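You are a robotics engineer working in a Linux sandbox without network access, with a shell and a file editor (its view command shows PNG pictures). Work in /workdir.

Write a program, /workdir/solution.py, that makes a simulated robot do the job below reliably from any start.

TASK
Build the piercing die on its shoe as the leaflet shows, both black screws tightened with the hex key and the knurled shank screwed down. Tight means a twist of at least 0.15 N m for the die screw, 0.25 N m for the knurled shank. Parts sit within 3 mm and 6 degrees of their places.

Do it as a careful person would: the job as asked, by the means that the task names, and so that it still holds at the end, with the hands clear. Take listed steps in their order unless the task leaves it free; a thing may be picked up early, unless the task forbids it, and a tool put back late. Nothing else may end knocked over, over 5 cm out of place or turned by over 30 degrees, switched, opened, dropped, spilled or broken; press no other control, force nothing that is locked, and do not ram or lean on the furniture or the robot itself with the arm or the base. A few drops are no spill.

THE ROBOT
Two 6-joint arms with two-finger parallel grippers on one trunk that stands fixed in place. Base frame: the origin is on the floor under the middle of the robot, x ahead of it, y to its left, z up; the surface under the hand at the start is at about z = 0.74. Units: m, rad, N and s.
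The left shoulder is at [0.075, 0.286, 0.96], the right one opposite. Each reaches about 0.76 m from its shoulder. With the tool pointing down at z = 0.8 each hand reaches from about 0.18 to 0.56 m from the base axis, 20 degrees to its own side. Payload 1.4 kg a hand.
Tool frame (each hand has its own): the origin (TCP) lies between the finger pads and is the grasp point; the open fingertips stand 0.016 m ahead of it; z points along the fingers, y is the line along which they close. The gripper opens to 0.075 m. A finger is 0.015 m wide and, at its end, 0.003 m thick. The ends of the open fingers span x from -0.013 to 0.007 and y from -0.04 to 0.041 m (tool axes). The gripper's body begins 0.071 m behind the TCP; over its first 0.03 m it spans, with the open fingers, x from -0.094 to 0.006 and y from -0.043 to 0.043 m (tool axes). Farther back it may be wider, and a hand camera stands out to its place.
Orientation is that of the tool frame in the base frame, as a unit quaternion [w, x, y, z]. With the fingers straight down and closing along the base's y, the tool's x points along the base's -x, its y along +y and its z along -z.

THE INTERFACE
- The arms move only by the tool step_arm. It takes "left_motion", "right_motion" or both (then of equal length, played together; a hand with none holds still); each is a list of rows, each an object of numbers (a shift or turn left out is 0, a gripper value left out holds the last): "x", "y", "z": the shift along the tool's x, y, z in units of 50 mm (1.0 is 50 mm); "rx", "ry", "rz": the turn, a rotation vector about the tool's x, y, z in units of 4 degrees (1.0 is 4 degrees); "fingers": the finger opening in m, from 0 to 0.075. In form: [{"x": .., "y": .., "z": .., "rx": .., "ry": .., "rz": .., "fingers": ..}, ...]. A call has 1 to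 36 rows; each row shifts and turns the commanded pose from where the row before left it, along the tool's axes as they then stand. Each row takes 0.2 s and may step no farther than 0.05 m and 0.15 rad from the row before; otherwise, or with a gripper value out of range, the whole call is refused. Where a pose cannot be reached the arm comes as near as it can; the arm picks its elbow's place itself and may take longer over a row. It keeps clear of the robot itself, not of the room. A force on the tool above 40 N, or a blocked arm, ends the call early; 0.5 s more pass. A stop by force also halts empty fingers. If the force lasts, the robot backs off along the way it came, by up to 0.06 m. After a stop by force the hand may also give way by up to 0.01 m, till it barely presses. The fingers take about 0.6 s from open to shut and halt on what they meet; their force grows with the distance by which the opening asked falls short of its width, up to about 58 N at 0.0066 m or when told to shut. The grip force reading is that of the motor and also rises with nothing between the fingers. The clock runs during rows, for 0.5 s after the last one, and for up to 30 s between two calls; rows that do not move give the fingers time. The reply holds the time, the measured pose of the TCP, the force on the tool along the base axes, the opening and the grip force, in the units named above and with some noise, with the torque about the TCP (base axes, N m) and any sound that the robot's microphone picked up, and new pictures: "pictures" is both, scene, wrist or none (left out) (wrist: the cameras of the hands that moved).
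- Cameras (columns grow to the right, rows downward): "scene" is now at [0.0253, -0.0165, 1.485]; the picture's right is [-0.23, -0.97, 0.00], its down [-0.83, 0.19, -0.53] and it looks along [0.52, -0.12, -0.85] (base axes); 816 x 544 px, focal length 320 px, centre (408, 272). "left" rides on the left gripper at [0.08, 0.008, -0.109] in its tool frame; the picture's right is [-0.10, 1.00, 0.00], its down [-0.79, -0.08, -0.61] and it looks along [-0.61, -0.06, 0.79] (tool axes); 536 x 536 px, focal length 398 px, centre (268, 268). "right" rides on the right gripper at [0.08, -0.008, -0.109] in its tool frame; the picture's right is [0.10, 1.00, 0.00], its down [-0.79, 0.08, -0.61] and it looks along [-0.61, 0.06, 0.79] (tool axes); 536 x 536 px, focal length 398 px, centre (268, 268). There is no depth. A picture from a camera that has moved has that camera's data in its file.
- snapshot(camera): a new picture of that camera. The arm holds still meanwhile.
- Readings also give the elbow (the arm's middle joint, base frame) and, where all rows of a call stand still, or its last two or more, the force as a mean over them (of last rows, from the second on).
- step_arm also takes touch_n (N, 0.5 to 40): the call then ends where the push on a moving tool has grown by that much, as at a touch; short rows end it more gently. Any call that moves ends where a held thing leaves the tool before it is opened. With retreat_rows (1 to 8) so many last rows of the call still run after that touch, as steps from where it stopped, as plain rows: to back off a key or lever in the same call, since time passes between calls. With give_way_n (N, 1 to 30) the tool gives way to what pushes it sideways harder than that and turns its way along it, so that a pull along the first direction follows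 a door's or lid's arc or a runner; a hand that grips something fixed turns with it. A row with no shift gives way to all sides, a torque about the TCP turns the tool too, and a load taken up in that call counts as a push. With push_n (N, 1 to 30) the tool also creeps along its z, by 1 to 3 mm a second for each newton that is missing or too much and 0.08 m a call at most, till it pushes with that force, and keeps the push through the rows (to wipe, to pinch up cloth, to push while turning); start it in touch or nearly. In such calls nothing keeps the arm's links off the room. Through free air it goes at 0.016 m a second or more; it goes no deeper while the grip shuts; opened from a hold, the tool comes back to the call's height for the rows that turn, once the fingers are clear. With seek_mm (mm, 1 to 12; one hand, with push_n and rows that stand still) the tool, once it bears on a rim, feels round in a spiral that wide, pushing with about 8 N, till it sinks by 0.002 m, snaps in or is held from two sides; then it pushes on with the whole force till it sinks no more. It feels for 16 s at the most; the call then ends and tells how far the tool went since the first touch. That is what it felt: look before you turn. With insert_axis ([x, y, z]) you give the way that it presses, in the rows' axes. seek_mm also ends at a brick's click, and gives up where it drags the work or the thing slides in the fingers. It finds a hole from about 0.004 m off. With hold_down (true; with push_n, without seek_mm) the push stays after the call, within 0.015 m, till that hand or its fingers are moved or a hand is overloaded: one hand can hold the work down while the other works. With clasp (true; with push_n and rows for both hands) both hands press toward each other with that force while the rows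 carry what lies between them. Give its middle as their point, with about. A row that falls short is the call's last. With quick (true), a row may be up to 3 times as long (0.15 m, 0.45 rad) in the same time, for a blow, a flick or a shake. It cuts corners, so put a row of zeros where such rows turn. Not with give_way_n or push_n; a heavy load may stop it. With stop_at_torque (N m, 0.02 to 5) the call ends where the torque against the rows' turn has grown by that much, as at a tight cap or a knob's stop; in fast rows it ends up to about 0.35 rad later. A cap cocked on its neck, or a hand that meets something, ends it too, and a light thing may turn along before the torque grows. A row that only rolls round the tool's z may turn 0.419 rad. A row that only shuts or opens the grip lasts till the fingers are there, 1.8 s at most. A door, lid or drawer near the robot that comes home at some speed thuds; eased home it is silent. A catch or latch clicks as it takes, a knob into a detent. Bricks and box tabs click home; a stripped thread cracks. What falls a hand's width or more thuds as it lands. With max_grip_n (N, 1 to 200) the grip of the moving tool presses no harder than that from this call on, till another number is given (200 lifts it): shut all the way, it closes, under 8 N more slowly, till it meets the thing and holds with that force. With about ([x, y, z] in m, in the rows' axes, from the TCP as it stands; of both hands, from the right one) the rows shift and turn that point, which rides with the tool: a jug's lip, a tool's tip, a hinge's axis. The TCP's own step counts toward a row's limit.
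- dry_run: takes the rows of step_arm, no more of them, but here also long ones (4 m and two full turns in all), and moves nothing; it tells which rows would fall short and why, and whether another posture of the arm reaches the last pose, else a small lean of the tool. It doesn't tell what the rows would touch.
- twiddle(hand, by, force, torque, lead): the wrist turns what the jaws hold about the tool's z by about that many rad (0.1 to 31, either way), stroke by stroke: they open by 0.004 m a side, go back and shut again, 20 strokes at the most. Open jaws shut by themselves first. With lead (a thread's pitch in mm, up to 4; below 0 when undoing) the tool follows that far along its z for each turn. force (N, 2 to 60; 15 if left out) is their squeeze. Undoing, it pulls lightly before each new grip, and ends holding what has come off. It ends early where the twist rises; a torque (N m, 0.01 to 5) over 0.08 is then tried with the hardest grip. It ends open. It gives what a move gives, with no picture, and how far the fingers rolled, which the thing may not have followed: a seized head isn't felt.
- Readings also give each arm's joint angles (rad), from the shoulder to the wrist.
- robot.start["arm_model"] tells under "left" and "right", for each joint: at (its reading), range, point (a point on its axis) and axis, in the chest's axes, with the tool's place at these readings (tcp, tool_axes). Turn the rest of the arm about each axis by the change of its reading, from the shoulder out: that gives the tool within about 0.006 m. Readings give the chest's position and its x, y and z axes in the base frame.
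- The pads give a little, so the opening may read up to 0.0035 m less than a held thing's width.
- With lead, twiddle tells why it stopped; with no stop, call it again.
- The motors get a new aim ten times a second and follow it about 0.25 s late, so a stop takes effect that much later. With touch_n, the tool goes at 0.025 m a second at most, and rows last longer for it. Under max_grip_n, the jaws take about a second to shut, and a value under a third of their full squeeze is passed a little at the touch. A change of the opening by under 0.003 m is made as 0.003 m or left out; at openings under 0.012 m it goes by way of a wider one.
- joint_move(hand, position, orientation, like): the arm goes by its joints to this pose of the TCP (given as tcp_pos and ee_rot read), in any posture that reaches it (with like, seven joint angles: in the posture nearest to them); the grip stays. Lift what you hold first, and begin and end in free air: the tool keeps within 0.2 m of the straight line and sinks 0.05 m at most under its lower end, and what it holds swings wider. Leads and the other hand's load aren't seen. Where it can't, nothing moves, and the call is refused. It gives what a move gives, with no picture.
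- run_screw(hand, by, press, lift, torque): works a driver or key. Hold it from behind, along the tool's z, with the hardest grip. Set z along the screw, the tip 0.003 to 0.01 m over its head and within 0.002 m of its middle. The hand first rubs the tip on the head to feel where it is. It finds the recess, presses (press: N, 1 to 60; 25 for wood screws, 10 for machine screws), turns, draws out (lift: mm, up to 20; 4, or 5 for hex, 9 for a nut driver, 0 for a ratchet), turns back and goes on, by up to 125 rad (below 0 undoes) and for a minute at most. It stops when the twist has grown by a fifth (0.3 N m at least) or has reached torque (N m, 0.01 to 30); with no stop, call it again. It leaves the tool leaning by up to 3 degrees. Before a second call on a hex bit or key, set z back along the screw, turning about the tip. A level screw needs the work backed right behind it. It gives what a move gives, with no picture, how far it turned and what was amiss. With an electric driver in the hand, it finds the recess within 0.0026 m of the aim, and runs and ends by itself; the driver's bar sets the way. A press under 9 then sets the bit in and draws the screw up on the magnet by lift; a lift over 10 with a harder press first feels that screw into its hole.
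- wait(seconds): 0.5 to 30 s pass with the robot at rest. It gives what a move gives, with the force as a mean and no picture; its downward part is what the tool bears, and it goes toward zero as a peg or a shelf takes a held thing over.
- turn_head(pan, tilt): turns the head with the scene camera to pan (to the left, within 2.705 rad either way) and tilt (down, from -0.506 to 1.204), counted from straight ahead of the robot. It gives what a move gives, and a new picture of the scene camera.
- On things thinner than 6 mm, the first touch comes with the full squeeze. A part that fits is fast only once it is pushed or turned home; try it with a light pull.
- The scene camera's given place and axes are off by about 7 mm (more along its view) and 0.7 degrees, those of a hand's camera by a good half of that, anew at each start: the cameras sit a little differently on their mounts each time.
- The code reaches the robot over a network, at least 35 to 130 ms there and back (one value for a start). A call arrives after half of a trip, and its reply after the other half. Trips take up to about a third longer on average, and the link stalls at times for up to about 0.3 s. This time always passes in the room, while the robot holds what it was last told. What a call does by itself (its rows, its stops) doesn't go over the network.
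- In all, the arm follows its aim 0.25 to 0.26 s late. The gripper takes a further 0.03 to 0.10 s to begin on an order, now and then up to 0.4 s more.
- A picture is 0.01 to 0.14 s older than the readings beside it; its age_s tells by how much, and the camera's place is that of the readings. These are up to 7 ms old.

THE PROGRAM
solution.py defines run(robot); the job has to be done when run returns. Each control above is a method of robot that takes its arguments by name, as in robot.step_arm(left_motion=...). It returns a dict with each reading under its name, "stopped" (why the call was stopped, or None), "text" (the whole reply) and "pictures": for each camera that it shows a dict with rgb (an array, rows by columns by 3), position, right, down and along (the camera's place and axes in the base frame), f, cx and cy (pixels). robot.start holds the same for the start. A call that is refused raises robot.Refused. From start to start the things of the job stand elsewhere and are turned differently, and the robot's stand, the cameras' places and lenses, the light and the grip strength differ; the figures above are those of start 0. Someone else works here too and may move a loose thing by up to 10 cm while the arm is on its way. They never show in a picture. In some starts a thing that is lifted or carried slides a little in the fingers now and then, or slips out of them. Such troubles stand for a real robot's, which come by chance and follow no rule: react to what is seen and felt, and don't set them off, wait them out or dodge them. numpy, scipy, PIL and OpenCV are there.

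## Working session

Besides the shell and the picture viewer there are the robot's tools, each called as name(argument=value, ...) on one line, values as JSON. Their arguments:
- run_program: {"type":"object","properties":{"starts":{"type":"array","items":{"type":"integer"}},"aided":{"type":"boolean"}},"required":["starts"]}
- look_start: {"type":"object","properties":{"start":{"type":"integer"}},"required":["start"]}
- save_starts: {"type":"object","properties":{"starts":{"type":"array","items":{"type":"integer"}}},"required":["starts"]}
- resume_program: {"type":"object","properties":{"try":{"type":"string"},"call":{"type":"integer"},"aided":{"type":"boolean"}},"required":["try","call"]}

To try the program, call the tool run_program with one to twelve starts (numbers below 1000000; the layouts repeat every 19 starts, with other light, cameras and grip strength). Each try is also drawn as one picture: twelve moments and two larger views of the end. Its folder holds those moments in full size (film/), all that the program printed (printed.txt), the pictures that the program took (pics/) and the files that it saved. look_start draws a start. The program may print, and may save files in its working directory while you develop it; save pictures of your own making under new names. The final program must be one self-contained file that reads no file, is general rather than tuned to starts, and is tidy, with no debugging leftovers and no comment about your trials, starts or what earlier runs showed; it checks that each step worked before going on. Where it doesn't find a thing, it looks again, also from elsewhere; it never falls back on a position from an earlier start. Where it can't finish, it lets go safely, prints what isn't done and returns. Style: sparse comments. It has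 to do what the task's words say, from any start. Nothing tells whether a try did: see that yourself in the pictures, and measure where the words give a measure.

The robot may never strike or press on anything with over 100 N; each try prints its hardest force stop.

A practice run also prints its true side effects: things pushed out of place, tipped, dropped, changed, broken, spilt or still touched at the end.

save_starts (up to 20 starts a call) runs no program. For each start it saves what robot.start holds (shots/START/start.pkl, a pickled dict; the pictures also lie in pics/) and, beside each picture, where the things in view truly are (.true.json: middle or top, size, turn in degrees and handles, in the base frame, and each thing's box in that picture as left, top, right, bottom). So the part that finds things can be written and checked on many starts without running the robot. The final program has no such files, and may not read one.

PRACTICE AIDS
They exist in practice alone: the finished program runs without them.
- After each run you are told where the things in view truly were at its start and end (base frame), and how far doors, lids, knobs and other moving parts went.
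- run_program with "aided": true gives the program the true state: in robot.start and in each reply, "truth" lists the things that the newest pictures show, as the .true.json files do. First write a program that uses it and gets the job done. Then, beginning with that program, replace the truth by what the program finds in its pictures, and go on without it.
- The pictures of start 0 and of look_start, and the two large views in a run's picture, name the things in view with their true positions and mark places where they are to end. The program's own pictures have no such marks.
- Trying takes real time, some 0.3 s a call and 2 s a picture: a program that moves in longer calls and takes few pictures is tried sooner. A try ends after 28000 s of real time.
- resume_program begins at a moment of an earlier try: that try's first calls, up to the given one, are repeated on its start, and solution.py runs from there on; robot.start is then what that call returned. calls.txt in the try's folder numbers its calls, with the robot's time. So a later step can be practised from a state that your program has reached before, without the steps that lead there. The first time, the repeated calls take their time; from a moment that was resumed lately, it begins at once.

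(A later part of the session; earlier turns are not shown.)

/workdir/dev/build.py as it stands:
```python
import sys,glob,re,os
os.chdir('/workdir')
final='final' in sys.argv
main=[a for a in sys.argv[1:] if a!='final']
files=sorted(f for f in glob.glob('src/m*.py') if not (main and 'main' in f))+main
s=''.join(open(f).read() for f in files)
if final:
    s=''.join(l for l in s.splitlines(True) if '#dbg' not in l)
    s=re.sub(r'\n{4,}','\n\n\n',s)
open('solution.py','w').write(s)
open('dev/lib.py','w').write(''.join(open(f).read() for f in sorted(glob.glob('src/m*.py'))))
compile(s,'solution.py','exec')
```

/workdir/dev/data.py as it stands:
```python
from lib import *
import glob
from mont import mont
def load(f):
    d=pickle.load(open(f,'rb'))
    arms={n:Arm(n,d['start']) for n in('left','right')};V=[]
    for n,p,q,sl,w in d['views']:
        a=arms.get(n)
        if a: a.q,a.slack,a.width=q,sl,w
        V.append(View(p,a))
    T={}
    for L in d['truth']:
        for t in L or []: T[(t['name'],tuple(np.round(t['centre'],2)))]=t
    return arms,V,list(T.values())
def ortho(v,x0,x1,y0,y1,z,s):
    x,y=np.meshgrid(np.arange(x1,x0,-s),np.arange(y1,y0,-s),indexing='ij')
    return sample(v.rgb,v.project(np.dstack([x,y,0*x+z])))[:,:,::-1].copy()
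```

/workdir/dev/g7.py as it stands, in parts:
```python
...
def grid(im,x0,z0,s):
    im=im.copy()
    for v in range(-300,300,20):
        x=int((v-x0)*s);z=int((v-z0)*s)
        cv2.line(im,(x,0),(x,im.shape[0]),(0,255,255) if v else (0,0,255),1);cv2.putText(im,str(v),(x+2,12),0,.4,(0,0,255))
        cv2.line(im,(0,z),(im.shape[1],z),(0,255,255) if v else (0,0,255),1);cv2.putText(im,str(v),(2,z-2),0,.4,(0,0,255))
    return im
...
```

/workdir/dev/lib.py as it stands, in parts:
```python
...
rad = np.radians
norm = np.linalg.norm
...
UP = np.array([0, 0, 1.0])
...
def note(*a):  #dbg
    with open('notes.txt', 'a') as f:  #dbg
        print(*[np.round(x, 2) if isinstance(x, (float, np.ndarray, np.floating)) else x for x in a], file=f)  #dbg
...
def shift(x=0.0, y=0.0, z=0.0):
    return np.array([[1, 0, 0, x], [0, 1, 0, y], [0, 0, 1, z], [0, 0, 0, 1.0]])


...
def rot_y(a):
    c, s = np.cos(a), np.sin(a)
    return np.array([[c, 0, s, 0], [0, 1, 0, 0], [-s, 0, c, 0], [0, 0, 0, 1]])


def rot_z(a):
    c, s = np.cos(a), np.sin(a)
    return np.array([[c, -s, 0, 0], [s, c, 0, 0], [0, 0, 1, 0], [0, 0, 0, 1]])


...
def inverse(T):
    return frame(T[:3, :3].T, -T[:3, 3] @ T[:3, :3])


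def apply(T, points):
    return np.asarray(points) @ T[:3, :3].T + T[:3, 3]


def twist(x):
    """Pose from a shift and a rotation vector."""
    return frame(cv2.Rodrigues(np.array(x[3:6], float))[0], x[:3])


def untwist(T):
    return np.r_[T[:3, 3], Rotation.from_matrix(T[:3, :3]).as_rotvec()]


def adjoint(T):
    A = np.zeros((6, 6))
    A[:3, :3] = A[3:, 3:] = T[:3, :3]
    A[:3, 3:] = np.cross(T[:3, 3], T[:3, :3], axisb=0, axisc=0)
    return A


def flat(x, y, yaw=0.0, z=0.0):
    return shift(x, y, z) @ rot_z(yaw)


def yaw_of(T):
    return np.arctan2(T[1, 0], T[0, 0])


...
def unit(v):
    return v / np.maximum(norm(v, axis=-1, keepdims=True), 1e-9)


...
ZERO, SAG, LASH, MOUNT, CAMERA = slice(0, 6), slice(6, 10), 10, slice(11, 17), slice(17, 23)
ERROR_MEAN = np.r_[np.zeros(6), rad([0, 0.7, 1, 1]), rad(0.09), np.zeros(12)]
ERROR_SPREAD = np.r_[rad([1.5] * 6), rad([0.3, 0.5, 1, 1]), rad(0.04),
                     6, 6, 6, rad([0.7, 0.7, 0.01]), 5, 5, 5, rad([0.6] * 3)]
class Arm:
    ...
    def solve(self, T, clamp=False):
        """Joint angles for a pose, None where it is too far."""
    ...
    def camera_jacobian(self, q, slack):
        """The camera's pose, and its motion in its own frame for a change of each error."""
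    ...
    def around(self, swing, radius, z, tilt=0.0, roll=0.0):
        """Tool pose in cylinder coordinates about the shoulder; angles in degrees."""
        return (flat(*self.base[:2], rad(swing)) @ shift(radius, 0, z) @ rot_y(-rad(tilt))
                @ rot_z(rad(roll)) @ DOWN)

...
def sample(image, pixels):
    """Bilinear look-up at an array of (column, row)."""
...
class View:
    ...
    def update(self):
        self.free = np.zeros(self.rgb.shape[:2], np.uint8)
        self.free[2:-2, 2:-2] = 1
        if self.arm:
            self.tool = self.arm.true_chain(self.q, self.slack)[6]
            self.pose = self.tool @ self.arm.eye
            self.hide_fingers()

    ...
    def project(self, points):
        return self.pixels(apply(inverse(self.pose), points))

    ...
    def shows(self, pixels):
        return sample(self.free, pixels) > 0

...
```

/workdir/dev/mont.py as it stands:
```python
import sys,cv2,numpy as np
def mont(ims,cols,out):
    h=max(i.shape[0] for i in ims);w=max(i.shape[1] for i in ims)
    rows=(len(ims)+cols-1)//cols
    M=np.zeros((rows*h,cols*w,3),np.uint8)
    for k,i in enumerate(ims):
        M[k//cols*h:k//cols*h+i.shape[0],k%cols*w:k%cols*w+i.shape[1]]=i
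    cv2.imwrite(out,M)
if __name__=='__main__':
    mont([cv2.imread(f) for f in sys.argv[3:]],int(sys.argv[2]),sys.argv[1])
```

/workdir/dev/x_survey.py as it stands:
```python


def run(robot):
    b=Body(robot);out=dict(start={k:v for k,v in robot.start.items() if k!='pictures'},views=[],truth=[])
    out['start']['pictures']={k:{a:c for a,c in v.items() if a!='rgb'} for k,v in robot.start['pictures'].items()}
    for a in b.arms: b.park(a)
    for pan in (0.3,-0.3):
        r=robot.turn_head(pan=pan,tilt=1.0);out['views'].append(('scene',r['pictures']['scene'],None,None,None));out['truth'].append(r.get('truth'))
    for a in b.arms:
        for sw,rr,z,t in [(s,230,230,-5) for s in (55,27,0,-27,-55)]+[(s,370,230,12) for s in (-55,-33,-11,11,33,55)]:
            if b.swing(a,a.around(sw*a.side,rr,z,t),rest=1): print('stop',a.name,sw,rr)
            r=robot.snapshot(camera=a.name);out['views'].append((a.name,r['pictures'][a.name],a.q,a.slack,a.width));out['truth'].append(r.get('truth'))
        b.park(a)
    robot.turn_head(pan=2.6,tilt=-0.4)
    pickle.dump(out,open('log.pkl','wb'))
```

View /workdir/v/a.png

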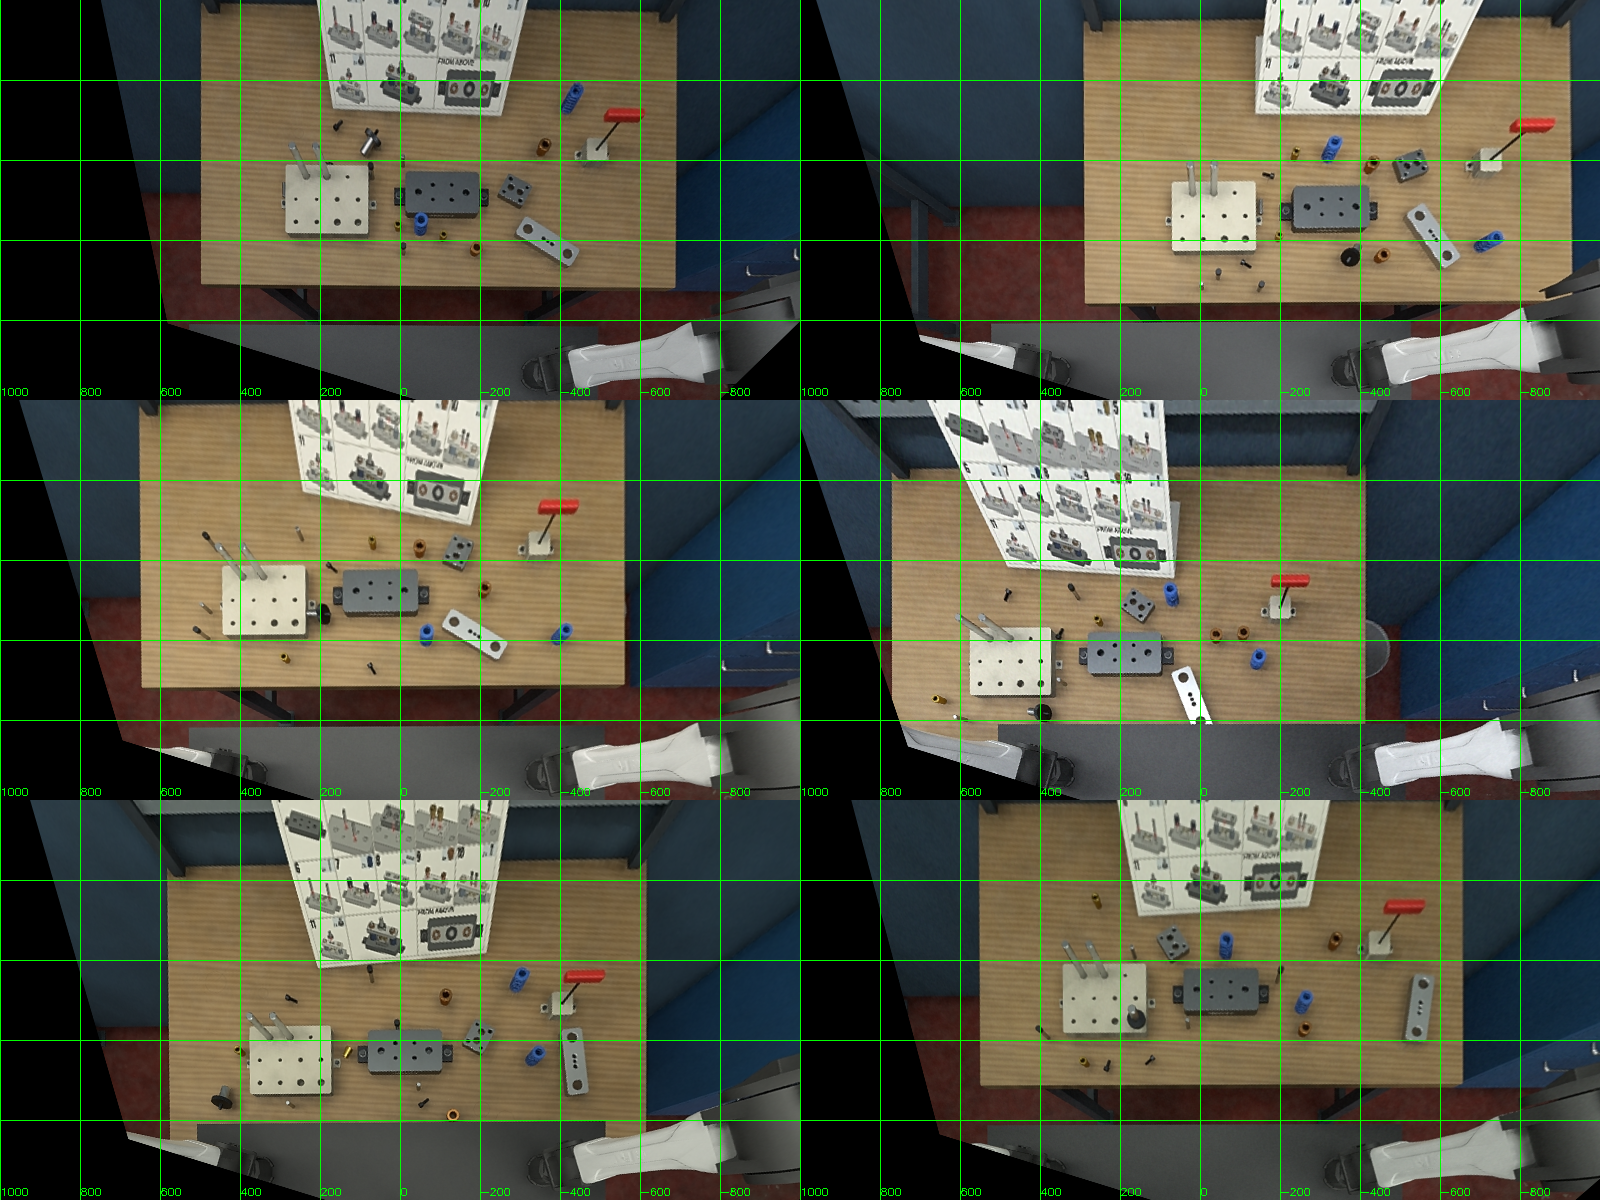

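```bash
cd /workdir
cat > src/m3_things.py <<'E'


# ---------------------------------------------------------------- things

def ring(x, y, z, radius, count=24):
    """Points on a level circle and their tangents."""
    a = np.arange(count) * 2 * np.pi / count
    return np.c_[x + radius * np.cos(a), y + radius * np.sin(a), z + 0 * a], np.c_[-np.sin(a), np.cos(a), 0 * a]


def polygon(corners, step):
    """Points along a closed polygon and their tangents."""
    sides = np.roll(corners, -1, 0) - corners
    ends = np.r_[0, np.cumsum(norm(sides, axis=1))]
    count = max(int(ends[-1] / step), 8)
    at = (np.arange(count) + 0.5) * ends[-1] / count
    i = np.searchsorted(ends, at) - 1
    tangents = unit(sides[i])
    return corners[i] + tangents * (at - ends[i])[:, None], tangents


class Solid:
    """An upright cylinder (one size) or slab with cut corners (two sizes), from z0 to z1."""

    def __init__(self, z0, z1, size, colour, corner=0.0, chamfer=0.6, at=np.eye(4)):
        self.round = np.isscalar(size)
        self.half = np.r_[np.ones(2) * size, z1 - z0] / 2
        self.pose = at @ shift(z=(z0 + z1) / 2)
        self.colour, self.corner, self.chamfer = colour, corner, chamfer
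        h = self.half[2]
        self.vertices = np.vstack([self.section(z, inset) for z, inset in
                                   ((-h, chamfer), (chamfer - h, 0), (h - chamfer, 0), (h, chamfer))])

    def section(self, z, inset=0.0):
        a, b = self.half[:2] - inset
        if self.round:
            return apply(self.pose, ring(0, 0, z, a)[0])
        c = max(self.corner, 0.1)
        half = np.array([(a, b - c), (a - c, b), (c - a, b), (-a, b - c)])
        return apply(self.pose, np.c_[np.vstack([half, -half]), np.full(8, z)])


class Shape:
    """Solids, and the mouths (x, y, z, radius) of the holes in their top faces."""

    def __init__(self, solids, holes=()):
        self.solids, self.holes = solids, np.reshape(holes, (-1, 4))
        self.vertices = np.vstack([s.vertices for s in solids])
        self.height = self.vertices[:, 2].max()
        self.radius = norm(self.vertices[:, :2], axis=1).max()
        self.round = all(s.round for s in solids)


def turned(*steps, bore=0):
    """A round part from its (length, diameter, colour) steps, foot first."""
    levels = np.cumsum([0] + [step[0] for step in steps])
    solids = [Solid(z0, z1, d, colour) for z0, z1, (_, d, colour) in zip(levels, levels[1:], steps)]
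    return Shape(solids, [(0, 0, levels[-1], bore / 2)] if bore else ())


def drilled(size, corner, height, colour, holes, extras=()):
    return Shape([Solid(0, height, size, colour, corner, 0.3), *extras], [(x, y, height, r) for x, y, r in holes])


def clamps(x, size, height, colour):
    return [solid for s in (-1, 1) for solid in (Solid(0, height, size, colour, at=shift(s * x)),
                                                 Solid(height, height + 7, 15, colour, at=shift(s * x)))]


PINS, SCREWS = ((-23, 18), (23, -18)), ((23, 18), (-23, -18))
PILLARS, PUNCHES = ((-58, 0), (58, 0)), ((-12.5, 0), (12.5, 0))
RACK_HOLES = ((-75, 55, 8.4), (-25, 55, 8.4), (25, 55, 5.4), (75, 55, 5.4), (-75, 0, 5.4), (-25, 0, 5.4),
              (25, 0, 4), (75, 0, 4), (-50, -55, 4.4), (0, -55, 8.4), (50, -55, 8.4))


def holes(places, radius):
    return [(x, y, radius) for x, y in places]


SHAPES = {
    'shoe': drilled((180, 100), 6, 25, 'grey', holes(PILLARS, 9) + holes(PINS, 5.9) + holes(SCREWS, 4.85),
                    clamps(104, (28, 40), 8, 'grey')),
    'rack': drilled((200, 165), 4, 25, 'cream', RACK_HOLES, clamps(111, (22, 22), 5, 'cream')),
    'block': drilled((68, 56), 3, 16, 'grey', holes(PINS, 6.1) + holes(SCREWS, 4.9) + holes(PUNCHES, 9.1)),
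    'plate': drilled((160, 50), 5, 18, 'bright', holes(PILLARS, 13.1) + holes(PUNCHES, 6.1) + [(0, 0, 5.1)]),
    'pin': turned((35, 10, 'steel')),
    'button': turned((16, 16, 'brass'), (9, 19, 'brass'), bore=10.5),
    'screw': turned((21, 8, 'black'), (8, 13, 'black')),
    'pillar': turned((110, 16, 'steel')),
    'spring': turned((50, 32, 'blue'), bore=18),
    'bush': turned((18, 24, 'bronze'), (9, 30, 'bronze'), bore=17),
    'punch': turned((40, 10, 'steel'), (7, 14, 'black')),
    'shank': turned((16, 8, 'black'), (10, 44, 'black'), (37, 16, 'steel')),
    'stand': Shape([Solid(0, 35, (44, 44), 'cream', 3), *clamps(33, (22, 22), 5, 'cream')]),
    'key': Shape([Solid(0, 100, 6.6, 'black'), Solid(-40, 40, 18, 'red', at=shift(z=109) @ rot_y(np.pi / 2))]),
    'leaflet': Shape([Solid(0, 290, (10, 430), 'cream', at=shift(5) @ rot_y(0.38)),
                      Solid(0, 265, (110, 430), 'cream', at=shift(155))]),
    'trunk': Shape([Solid(125, 158, (240, 840), 'grey', at=shift(32)), Solid(150, 800, 110, 'grey'),
                    *[Solid(150, 260, 120, 'grey', at=shift(60, y)) for y in (-300, 300)]]),
}


class Thing:
    def __init__(self, kind, pose):
        self.kind, self.shape, self.pose = kind, SHAPES[kind], pose

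    @property
    def middle(self):
        return apply(self.pose, UP * self.shape.height / 2)


class Obstacles:
    """Distances to the solids of some things."""

    def __init__(self, things):
        solids = [(t.pose @ s.pose, s) for t in things for s in t.shape.solids]
        self.back = np.array([inverse(T)[:3] for T, _ in solids]).reshape(-1, 3, 4)
        self.half = np.array([s.half for _, s in solids]).reshape(-1, 3, 1)
        self.round = np.array([s.round for _, s in solids], bool)

    def each(self, points, chosen=slice(None)):
        back, half, is_round = self.back[chosen], self.half[chosen], self.round[chosen]
        local = abs(back[:, :, :3] @ points.T + back[:, :, 3:])
        local[is_round, 0] = np.hypot(local[is_round, 0], local[is_round, 1])
        local[is_round, 1] = 0
        local -= half
        return np.where(local.max(1) > 0, np.sqrt((np.maximum(local, 0) ** 2).sum(1)), local.max(1))

    def distance(self, points, horizon=30.0):
        """Distance of each point to the nearest solid, up to the horizon."""
        centre = points.mean(0)
        near = self.each(centre[None])[:, 0] < norm(points - centre, axis=1).max() + horizon
        return self.each(points, near).min(0, initial=horizon)

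    def hidden(self, points, eye):
        """Which points lie behind a solid, seen from the eye."""
        start = self.back[:, :, :3] @ points.T + self.back[:, :, 3:]
        ray = self.back[:, :, :3] @ unit(eye - points).T
        ray[abs(ray) < 1e-9] = 1e-9
        half = self.half - 0.9
        a, b = (-half - start) / ray, (half - start) / ray
        enter, leave = np.minimum(a, b), np.maximum(a, b)
        s, r = start[self.round, :2], ray[self.round, :2]
        square = (r * r).sum(1)
        nearest = -(s * r).sum(1) / square
        room = nearest ** 2 - ((s * s).sum(1) - half[self.round, 0] ** 2) / square
        chord = np.where(room > 0, np.sqrt(abs(room)), -1)
        enter[self.round, 0], leave[self.round, 0] = nearest - chord, nearest + chord
        return (np.maximum(enter.max(1), 0) < np.minimum(leave.min(1), norm(eye - points, axis=1))).any(0)
E
cat > src/m4_edges.py <<'E'


# ---------------------------------------------------------------- edge fitting

def edge_points(view, thing, pose, others):
    """Points and tangents, in the thing's frame, of the edges that the view should show."""
    to_camera = inverse(view.pose) @ pose
    eye = inverse(to_camera)[:3, 3]
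    shape = thing.shape
    step = max(4 * norm(eye) / view.f, shape.radius / 22)
    lines = []
    if shape.round or thing.kind == 'key':
        for solid in shape.solids:
            hull = cv2.convexHull(view.pixels(apply(to_camera, solid.vertices)).astype(np.float32), returnPoints=False)
            lines.append(polygon(solid.vertices[hull[:, 0]], step))
    if thing.kind != 'key':
        top = shape.solids[-1 if shape.round else 0]
        if eye[2] > shape.height + 0.2 * norm(eye):
            lines.append(polygon(top.section(top.half[2], top.chamfer), step))
            lines += [ring(*hole, 20) for hole in shape.holes]
    if not lines:
        return np.zeros((0, 3)), np.zeros((0, 3))
    points, tangents = (np.vstack(column) for column in zip(*lines))
    world = apply(pose, points)
    seen = view.shows(view.project(world))
    seen &= ~Obstacles([Thing(thing.kind, pose), *others]).hidden(world, view.pose[:3, 3])
    return points[seen], tangents[seen]


def find_edges(image, pixels, normals, reach):
    """Offset along each normal to the strongest edge nearby, and its strength."""
    s = np.arange(-reach - 1, reach + 1.01, 0.5)
    profile = sample(image, pixels[:, None] + s[:, None] * normals[:, None])
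    slope, s = norm(profile[:, 2:] - profile[:, :-2], axis=2), s[1:-1]
    k = np.argmax((slope * np.exp(-0.5 * (s / reach) ** 2))[:, 1:-1], 1) + 1
    a, b, c = (slope[np.arange(len(k)), k + j] for j in (-1, 0, 1))
    return s[k] + 0.5 * np.clip(0.5 * (a - c) / np.minimum(a - 2 * b + c, -1e-6), -1, 1), b


class Fit:
    """A thing's pose fitted to edges in some views.

    The pose moves along the columns of freedom (twists in the thing's frame, each as long as its
    expected error). Gives the share of edge points that were matched, and the information gained.
    """

    def __init__(self, views, thing, pose, freedom, others=(), reaches=(6, 4, 2, 2)):
        moved = np.zeros(freedom.shape[1])
        self.pose, self.share, self.count, self.information = pose, 0.0, 0, np.zeros((6, 6))
        images = [view.image for view in views]
        for reach in reaches:
            terms = [self.match(view, image, thing, others, reach) for view, image in zip(views, images)]
            J, offsets, strength = (np.concatenate(column) for column in zip(*terms))
            self.count = len(offsets)
            if self.count < 12:
                self.share = 0.0
                return
            A, step = J @ freedom, np.zeros_like(moved)
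            for scale in (reach / 1.5, reach / 3, reach / 5, reach / 5):
                weights = np.clip(strength / 6 - 0.4, 0, 1) / (scale ** 2 + (offsets - A @ step) ** 2) / 4
                step = np.linalg.solve(A.T * weights @ A + np.eye(len(step)), A.T * weights @ offsets - moved)
            moved += step
            self.pose = self.pose @ twist(freedom @ step)
            self.share = np.mean((abs(offsets - A @ step) < 0.8) & (strength > 4))
            self.information = J.T * weights @ J
        self.moved = moved

    def match(self, view, image, thing, others, reach):
        points, tangents = edge_points(view, thing, self.pose, others)
        T = inverse(view.pose) @ self.pose
        local = apply(T, points)
        pixels = view.pixels(local)
        along = unit(view.pixels(apply(T, points + 0.1 * tangents)) - pixels)
        normals = np.c_[-along[:, 1], along[:, 0]]
        offsets, strength = find_edges(image, pixels, normals, reach)
        depth = np.maximum(local[:, 2:], 1)
        pull = np.c_[normals, -(normals * local[:, :2] / depth).sum(1)] * view.f / depth @ T[:3, :3]
        return np.c_[pull, np.cross(points, pull)], offsets, strength


def freedom(pose, *motions):
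    """Twists in a thing's frame for motions in the world: (direction, size) or (axis, size, point)."""
    columns = [np.r_[np.multiply(m[0], m[1]), 0, 0, 0] if len(m) == 2
               else m[1] * np.r_[np.cross(m[2], m[0]), m[0]] for m in motions]
    return adjoint(inverse(pose)) @ np.array(columns).T


def sliding(thing, pose, mm, angle, lift=0.01):
    middle = apply(pose, UP * thing.shape.height / 2)
    return freedom(pose, ((1, 0, 0), mm), ((0, 1, 0), mm), (UP, lift), (UP, angle, middle))


def loose(mm, angle):
    return np.diag([mm] * 3 + [angle] * 3)


def register(view, thing, others, span):
    """Fits the pose of a big thing that may lie span pixels from where it is expected."""
    if span < 8:
        return Fit([view], thing, thing.pose, loose(3, 0.015), others, (span, 3, 2, 2))
    image = view.image
    slope = np.sqrt((cv2.Sobel(image, -1, 1, 0) ** 2 + cv2.Sobel(image, -1, 0, 1) ** 2).sum(2))
    slope = cv2.GaussianBlur(np.minimum(slope, 100), (0, 0), 2) * view.free
    offsets = np.mgrid[-span:span + 1:2, -span:span + 1:2].reshape(2, -1).T
    fits = []
    for turn in (0, -0.05, 0.05) if span > 25 else (0,):
        pose = thing.pose @ rot_z(turn)
        points = edge_points(view, thing, pose, others)[0]
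        if len(points):
            best = offsets[sample(slope, view.project(apply(pose, points)) + offsets[:, None]).mean(1).argmax()]
            pose = shift(*view.pose[:3, :2] @ best * apply(inverse(view.pose), pose[:3, 3])[2] / view.f) @ pose
        fits.append(Fit([view], thing, pose, loose(15, 0.05), others, (8, 6, 4, 3, 2, 2)))
    return max(fits, key=lambda fit: fit.share)
E
cd dev; python build.py x_survey.py 2>/dev/null || python build.py dev/x_survey.py; python - <<'E'
from data import *
# fingertip templates and colour look
ims=[]
for f in sorted(glob.glob('../runs/010*/log.pkl'))[:3]:
    arms,V,T=load(f)
    for n in arms:
        m=np.percentile([v.rgb for v in V if v.arm is arms[n]],75,axis=0).astype(np.uint8)
        if n=='left': m=m[:,::-1]
        ims.append(cv2.resize(m[185:305,100:460,::-1],None,fx=2.2,fy=2.2,interpolation=cv2.INTER_CUBIC))
mont(ims,2,'../v/a.png')
a=arms['right'];v=V[-1]
for p in [(7,-39,16),(7,39,16),(2,-39,16),(2,39,16)]: print(v.pixels(apply(inverse(a.mount),p)))
E
```

```text
[157.09 205.16]
[371.62 223.06]
[158.09 217.3 ]
[368.23 234.46]
```

View /workdir/v/a.png

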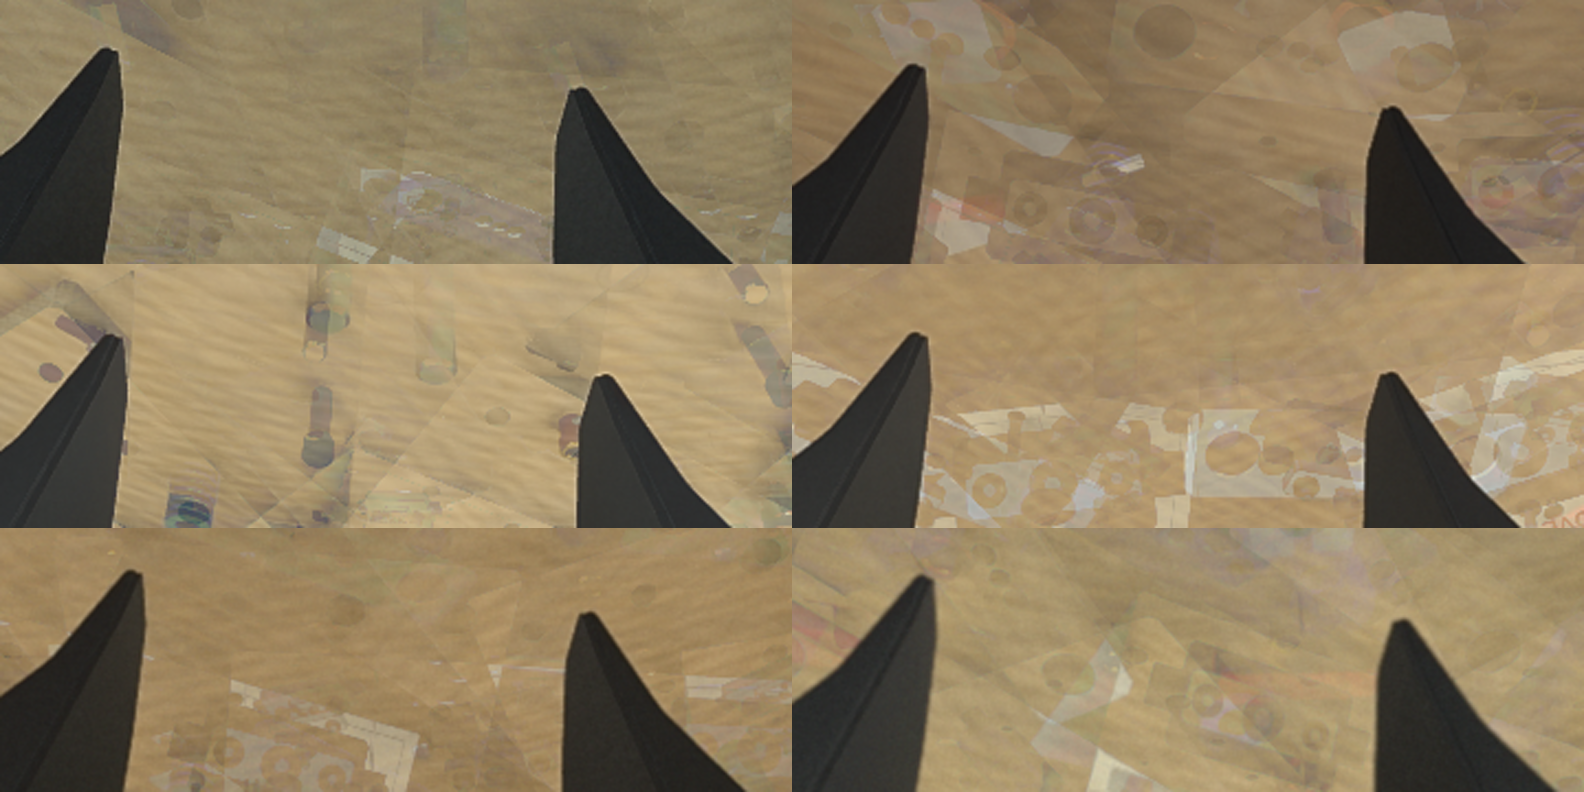

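```bash
cd /workdir; cat > src/m4b_calib.py <<'E'


# ---------------------------------------------------------------- calibration

FINGERTIPS = np.array([(6.0, -39.0, 16.0), (6.0, 39.0, 16.0)])


def find_fingertips(views):
    """Pixels of the open fingertips: the tops of the two shapes that are dark in every view."""
    arm = views[0].arm
    grey = np.percentile([cv2.cvtColor(view.rgb, cv2.COLOR_RGB2GRAY) for view in views], 80, axis=0)
    tips = []
    for column, row in views[0].pixels(apply(inverse(arm.mount), FINGERTIPS)).astype(int):
        patch = cv2.resize(grey[row - 45:row + 60, column - 50:column + 50].astype(np.float32), None, fx=4, fy=4)
        dark = (patch < (np.percentile(patch, 3) + np.median(patch[:120])) / 2).astype(np.uint8)
        _, labels = cv2.connectedComponents(dark)
        if not labels[-1].any():
            return None
        rows, columns = np.nonzero(labels == np.bincount(labels[-1])[1:].argmax() + 1)
        top = rows.min()
        tips.append((column - 50.4 + columns[rows < top + 12].mean() / 4, row - 45.4 + top / 4))
    return np.array(tips)


class Calibration:
    """Fits the arms' errors and the places of the fixed things to all sightings of them."""

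    def __init__(self, arms, fixtures):
        self.arms, self.fixtures = arms, fixtures
        self.sightings, self.tips = [], []
        self.spread = np.r_[ERROR_SPREAD, ERROR_SPREAD, [30, 30, 0.1] * len(fixtures)]
        self.covariance = np.diag(self.spread ** 2)

    def columns(self, arm):
        first = len(ERROR_MEAN) * self.arms.index(arm)
        return slice(first, first + len(ERROR_MEAN))

    def jacobian(self, arm, q, slack, thing, seen):
        camera, by_error = arm.camera_jacobian(q, slack)
        J = np.zeros((6, len(self.spread)))
        J[:, self.columns(arm)] = adjoint(inverse(seen)) @ by_error
        first = 2 * len(ERROR_MEAN) + 3 * self.fixtures.index(thing)
        J[[0, 1, 5], range(first, first + 3)] = -1
        return untwist(inverse(thing.pose) @ camera @ seen), J

    def doubt(self, view, thing):
        """How many pixels the thing may lie from where it is expected."""
        seen = inverse(view.pose) @ thing.pose
        J = self.jacobian(view.arm, view.q, view.slack, thing, seen)[1][:3]
        return int(np.clip(3 * np.sqrt(np.trace(J @ self.covariance @ J.T)) * view.f / norm(seen[:3, 3]) + 4, 5, 60))

    def add(self, view, thing, others):
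        """Looks for a fixed thing in a view. Returns its pose as that view has it, or None."""
        fit = register(view, thing, others, self.doubt(view, thing))
        note('  sight', view.arm.name, thing.kind, self.doubt(view, thing), fit.count, fit.share, untwist(inverse(thing.pose) @ fit.pose) * [1, 1, 1, 57, 57, 57])  #dbg
        if fit.count < 70 or fit.share < 0.55:
            return None
        seen = inverse(view.pose) @ fit.pose
        unmodelled = adjoint(inverse(seen)) @ loose(0.35, rad(0.08))
        noise = np.linalg.inv(fit.information / 4 + np.diag([1e-3] * 3 + [10] * 3)) + unmodelled @ unmodelled.T
        self.sightings.append((view.arm, view.q, view.slack, thing, seen, np.linalg.inv(noise)))
        return fit.pose

    def solve(self, rounds=2):
        for _ in range(rounds):
            H = np.diag(self.spread ** -2.0)
            g = np.r_[np.concatenate([arm.error - ERROR_MEAN for arm in self.arms]),
                      np.zeros(3 * len(self.fixtures))] / self.spread ** 2
            self.residuals = []  #dbg
            for index, (*sighting, weight) in enumerate(self.sightings):
                r, J = self.jacobian(*sighting)
                self.residuals.append(np.r_[r * [1, 1, 1, 57, 57, 57], r @ weight @ r])  #dbg
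                weight = weight / (1 + r @ weight @ r / (25 if len(self.sightings) > 12 else 2500))
                H += J.T @ weight @ J
                g += J.T @ weight @ r
            for view, pixels in self.tips:
                def miss(change):
                    return (view.pixels(apply(inverse(view.arm.eye @ twist(change)), FINGERTIPS)) - pixels).ravel()
                r = miss(np.zeros(6))
                J = np.zeros((4, len(g)))
                J[:, self.columns(view.arm)][:, CAMERA] = np.array([miss(e * 1e-4) - r for e in np.eye(6)]).T * 1e4
                H += J.T @ J / 0.7 ** 2
                g += J.T @ r / 0.7 ** 2
            self.covariance = np.linalg.inv(H)
            step = -self.covariance @ g
            for arm in self.arms:
                arm.error += step[self.columns(arm)]
            for thing, change in zip(self.fixtures, step[2 * len(ERROR_MEAN):].reshape(-1, 3)):
                thing.pose = thing.pose @ flat(*change)
E
cat > src/m4c_scene.py <<'E'


# ---------------------------------------------------------------- the bench as the head sees it

def log_tones(rgb):
    """Logarithms of brightness, of red over blue, and of green over the two."""
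    r, g, b = np.moveaxis(np.log(np.asarray(rgb, np.float32) + 6), -1, 0)
    return np.stack([(r + g + b) / 3, r - b, g - (r + b) / 2], -1)


def wood_tone(tones):
    """The commonest tone among those that could be wood."""
    tones = tones[(tones[:, 1] > 0.25) & (tones[:, 2] > -0.1) & (tones[:, 0] > 3.8)]
    if len(tones) < 30:
        return None
    tone = np.median(tones, 0)
    return np.median(tones[abs(tones[:, 1] - tone[1]) <= 0.15], 0)


class Overview:
    """Plan views of the bench, made from a picture of the scene camera."""
    STEP = 3.0

    def __init__(self, view):
        self.view = view
        self.grid = np.moveaxis(np.mgrid[100:1100:self.STEP, -1100:1100:self.STEP], 0, -1)
        self.wood = wood_tone(self.tones(0, 0)[60:170, 200:530].reshape(-1, 3))

    def tones(self, z, wood):
        return log_tones(sample(self.view.rgb, self.view.project(np.insert(self.grid, 2, z, -1)))) - wood

    def classes(self, z):
        light, warm, green = np.moveaxis(self.tones(z, self.wood), -1, 0)
        plain = (warm < -0.25) & (warm > -1.1) & (abs(green) < 0.2)
        return {'wood': (abs(warm) < 0.22) & (abs(green) < 0.1) & (light > -0.8),
                'grey': plain & (light < 0.1) & (light > -1.3), 'cream': plain & (light > 0.05),
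                'red': (green < -0.35) & (warm > 0.4) & (light > -1.1)}

    def match(self, z, colour, inside, around, yaws):
        """Best pose and score of a rectangle (x0, x1, y0, y1) of a colour, with wood in a wider one."""
        classes = self.classes(z)
        size = int(np.hypot(np.abs(around[:2]).max(), np.abs(around[2:]).max()) / self.STEP) + 1
        offsets = np.moveaxis(np.mgrid[-size:size + 1, -size:size + 1], 0, -1) * self.STEP
        best = (None, -1.0)
        for yaw in yaws:
            x, y = np.moveaxis(offsets @ rot_z(yaw)[:2, :2], -1, 0)
            core, rim = ((x >= a) & (x <= b) & (y >= c) & (y <= d) for a, b, c, d in (inside, around))
            score = sum(cv2.filter2D(classes[name].astype(np.float32), -1, mask / mask.sum())
                        for name, mask in ((colour, core), ('wood', rim & ~core))) / 2
            peak = np.unravel_index(score.argmax(), score.shape)
            if score[peak] > best[1]:
                best = (flat(*self.grid[peak], yaw), score[peak])
        note('  overview', colour, best[0][:2, 3], yaw_of(best[0]) * 57.3, best[1])  #dbg
        return best

    def find(self, kind):
        across = rad(np.arange(60, 121, 5))
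        if kind == 'leaflet':
            pose, score = self.match(0, 'cream', (0, 12, -210, 210), (-18, 12, -228, 228), rad(np.arange(-24, 25, 2)))
        elif kind == 'key':
            pose, score = self.match(112, 'red', (-40, 40, -9, 9), (-50, 50, -22, 22), across)
        else:
            slab = SHAPES[kind].solids[0]
            a, b, h = slab.half
            pose, score = self.match(2 * h, slab.colour, (-a, a, -b, b), (-a - 25, a + 25, -b - 25, b + 25), across)
        return Thing(kind, pose) if score > 0.55 else None

    def bench(self):
        """Corners of the bench top."""
        wood = cv2.morphologyEx(self.classes(0)['wood'].astype(np.uint8), cv2.MORPH_OPEN, np.ones((5, 5)))
        _, labels, stats, _ = cv2.connectedComponentsWithStats(wood)
        points = self.grid[labels == stats[1:, cv2.CC_STAT_AREA].argmax() + 1]
        return cv2.boxPoints(cv2.minAreaRect(points.astype(np.float32)))
E
cat > dev/t1.py <<'E'
from data import *
import lib,sys
lib.note=lambda*a:None
for f in sorted(glob.glob('../runs/010*/log.pkl')):
    t0=time.time()
    arms,V,T=load(f);ov=Overview(V[1]);F={k:ov.find(k) for k in('shoe','rack','key','leaflet')}
    print(f,{k:t and np.round(np.r_[t.pose[:2,3],yaw_of(t.pose)*57.3]).tolist() for k,t in F.items()},ov.bench().round().tolist(),round(time.time()-t0,1))
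    fx=[F['shoe'],F['rack']];c=Calibration(list(arms.values()),fx)
    for a in arms.values():
        vs=[v for v in V if v.arm is a];tp=find_fingertips(vs);c.tips.append((vs[0],tp))
    c.solve()
    C=[]
    for v in V[2:]:
        for t in fx: C.append((len(edge_points(v,t,t.pose,[])[0]),v,t))
    C.sort(key=lambda c:-c[0]);n=0
    for k,v,t in C:
        if k<100: break
        v.update();n+=1
        if c.add(v,t,[]) is not None: c.solve(3)
    R=np.array(c.residuals);print(' n',n,len(R),np.median(abs(R),0),R[:,6].max(),[np.r_[t.pose[:2,3],yaw_of(t.pose)*57.3] for t in fx],round(time.time()-t0,1))
    for a in arms.values(): e=a.error;print('  ',np.degrees(e[:11]),e[11:14],np.degrees(e[14:16]),e[17:20],np.degrees(e[20:]))
E
cd dev; python build.py dev/x_survey.py; python t1.py
```

```text
../runs/010_start10/log.pkl {'shoe': [505.0, -104.0, 90.0], 'rack': [487.0, 178.0, 90.0], 'key': [613.0, -479.0, 95.0], 'leaflet': [721.0, -38.0, -2.0]} [[281.0, -687.0], [983.0, -692.0], [992.0, 498.0], [290.0, 503.0]] 1.6
 n 6 5 [0.05 0.11 0.23 0.03 0.09 0.06 0.23] 1.371490252446797 [array([ 501.42, -103.26,   90.43]), array([489.08, 169.08,  89.95])] 2.1
   [-0.03 -0.09 -0.98 -0.68  0.21  1.04 -0.02  0.2   0.88  1.    0.09] [-0.12 -0.03  1.41] [ 0.05 -0.1 ] [-3.93  1.4   1.09] [0.03 0.01 0.01]
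   [ 0.   -0.28 -0.57 -0.48  2.19  0.68 -0.07  0.41  0.92  1.    0.09] [0.01 0.01 0.45] [ 0.05 -0.17] [-0.86 -2.62  2.88] [ 0.03  0.4  -0.1 ]
../runs/010_start11/log.pkl {'shoe': [469.0, -317.0, 90.0], 'rack': [445.0, -32.0, 90.0], 'key': [589.0, -704.0, 95.0], 'leaflet': [715.0, -359.0, 0.0]} [[234.0, 289.0], [246.0, -930.0], [959.0, -923.0], [947.0, 296.0]] 1.6
 n 9 5 [0.15 0.06 0.37 0.17 0.24 0.05 0.76] 1.3183037019853963 [array([ 452.35, -303.4 ,   90.  ]), array([432.24, -24.12,  89.81])] 2.3
   [ 0.77 -0.7  -0.81 -0.92 -0.51  0.45 -0.19  0.29  0.85  1.    0.09] [ 0.51  1.11 -0.34] [-0.22 -0.11] [-2.26 -3.15  7.44] [-0.04 -0.16  0.28]
   [-0.34  0.41 -0.77  0.15  2.2  -2.61  0.11  0.3   1.01  1.    0.08] [-0.32 -0.97  3.63] [ 0.18 -1.03] [ 2.62 -1.34  2.05] [0.34 0.1  0.03]
../runs/010_start13/log.pkl {'shoe': [508.0, 49.0, 90.0], 'rack': [484.0, 328.0, 90.0], 'key': [628.0, -338.0, 95.0], 'leaflet': [730.0, 40.0, -12.0]} [[283.0, -560.0], [1000.0, -560.0], [1000.0, 652.0], [283.0, 652.0]] 1.6
 n 7 3 [0.37 0.56 0.83 0.4  0.11 0.06 0.85] 1.0748500187039711 [array([517.35,  37.13,  89.76]), array([498.68, 316.45,  89.56])] 2.1
   [-0.07  0.14 -1.37 -1.85 -0.31  1.07  0.03  0.    0.7   1.    0.09] [-0.11 -0.06 -1.22] [ 0.46 -0.32] [-1.1   2.76 -3.79] [-0.14  0.03  0.17]
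   [0.   0.   0.   0.   0.   0.   0.   0.7  1.   1.   0.09] [0. 0. 0.] [0. 0.] [-1.25 -0.18  3.15] [ 0.01  0.01 -0.46]
../runs/010_start16/log.pkl {'shoe': [136.0, 151.0, 90.0], 'rack': [337.0, 457.0, 90.0], 'key': [472.0, -194.0, 95.0], 'leaflet': [568.0, 271.0, -4.0]} [[149.0, 769.0], [160.0, -418.0], [837.0, -412.0], [826.0, 776.0]] 1.5
 n 6 3 [0.04 0.45 0.58 0.25 0.14 0.12 1.17] 1.6028875328617618 [array([136.  , 151.  ,  90.01]), array([325.26, 469.74,  90.12])] 1.9
   [ 0.04  0.09 -0.4   0.9   0.09  2.21 -0.01  0.51  0.96  1.    0.09] [-0.2  -0.1   5.07] [ 0.04 -0.7 ] [0.73 2.09 2.51] [0.14 0.31 0.53]
   [0.   0.   0.   0.   0.   0.   0.   0.7  1.   1.   0.09] [0. 0. 0.] [0. 0.] [-0.77 -3.28 -0.2 ] [ 0.13 -0.02 -0.13]
../runs/010_start2/log.pkl {'shoe': [364.0, -11.0, 90.0], 'rack': [340.0, 265.0, 90.0], 'key': [481.0, -395.0, 95.0], 'leaflet': [598.0, -2.0, 6.0]} [[151.0, 578.0], [157.0, -616.0], [851.0, -612.0], [844.0, 582.0]] 1.6
 n 9 9 [0.07 0.12 0.35 0.17 0.2  0.07 0.78] 1.9219465456887612 [array([338.75, -12.13,  90.21]), array([320.23, 267.44,  90.22])] 2.1
   [ 0.23 -0.24 -0.31  1.8  -1.58  1.98  0.08  0.7   1.29  1.    0.09] [0.52 2.51 7.22] [ 0.24 -0.84] [-0.17  4.41  3.41] [-0.11  0.16 -0.29]
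   [ 0.04 -0.56 -0.09  1.28  1.12  0.24 -0.02  0.72  1.32  1.    0.09] [-0.38 -2.58  4.91] [-0.41 -0.52] [ 0.85  0.75 -9.82] [ 0.14  0.21 -0.16]
../runs/010_start6/log.pkl {'shoe': [508.0, -50.0, 90.0], 'rack': [490.0, 232.0, 90.0], 'key': [628.0, -437.0, 95.0], 'leaflet': [724.0, -65.0, 4.0]} [[280.0, 552.0], [283.0, -657.0], [997.0, -655.0], [994.0, 554.0]] 1.4
 n 7 5 [0.15 0.27 0.24 0.12 0.18 0.05 0.49] 0.7248338519579112 [array([495.04, -57.68,  90.14]), array([484.01, 211.13,  89.34])] 1.9
   [-0.06  0.05 -0.86 -0.07 -1.94  1.12  0.02  0.25  0.94  1.    0.09] [-0.   -0.11  3.19] [ 0.12 -0.28] [ 0.55 -2.37 -2.76] [ 0.29 -0.12 -0.02]
   [-0.   -0.23 -0.3   0.53  0.58  0.11 -0.06  0.55  1.08  1.    0.09] [ 0.   -0.    3.12] [ 0.06 -0.19] [-0.82 -5.28  2.44] [ 0.33  0.08 -0.11]
```

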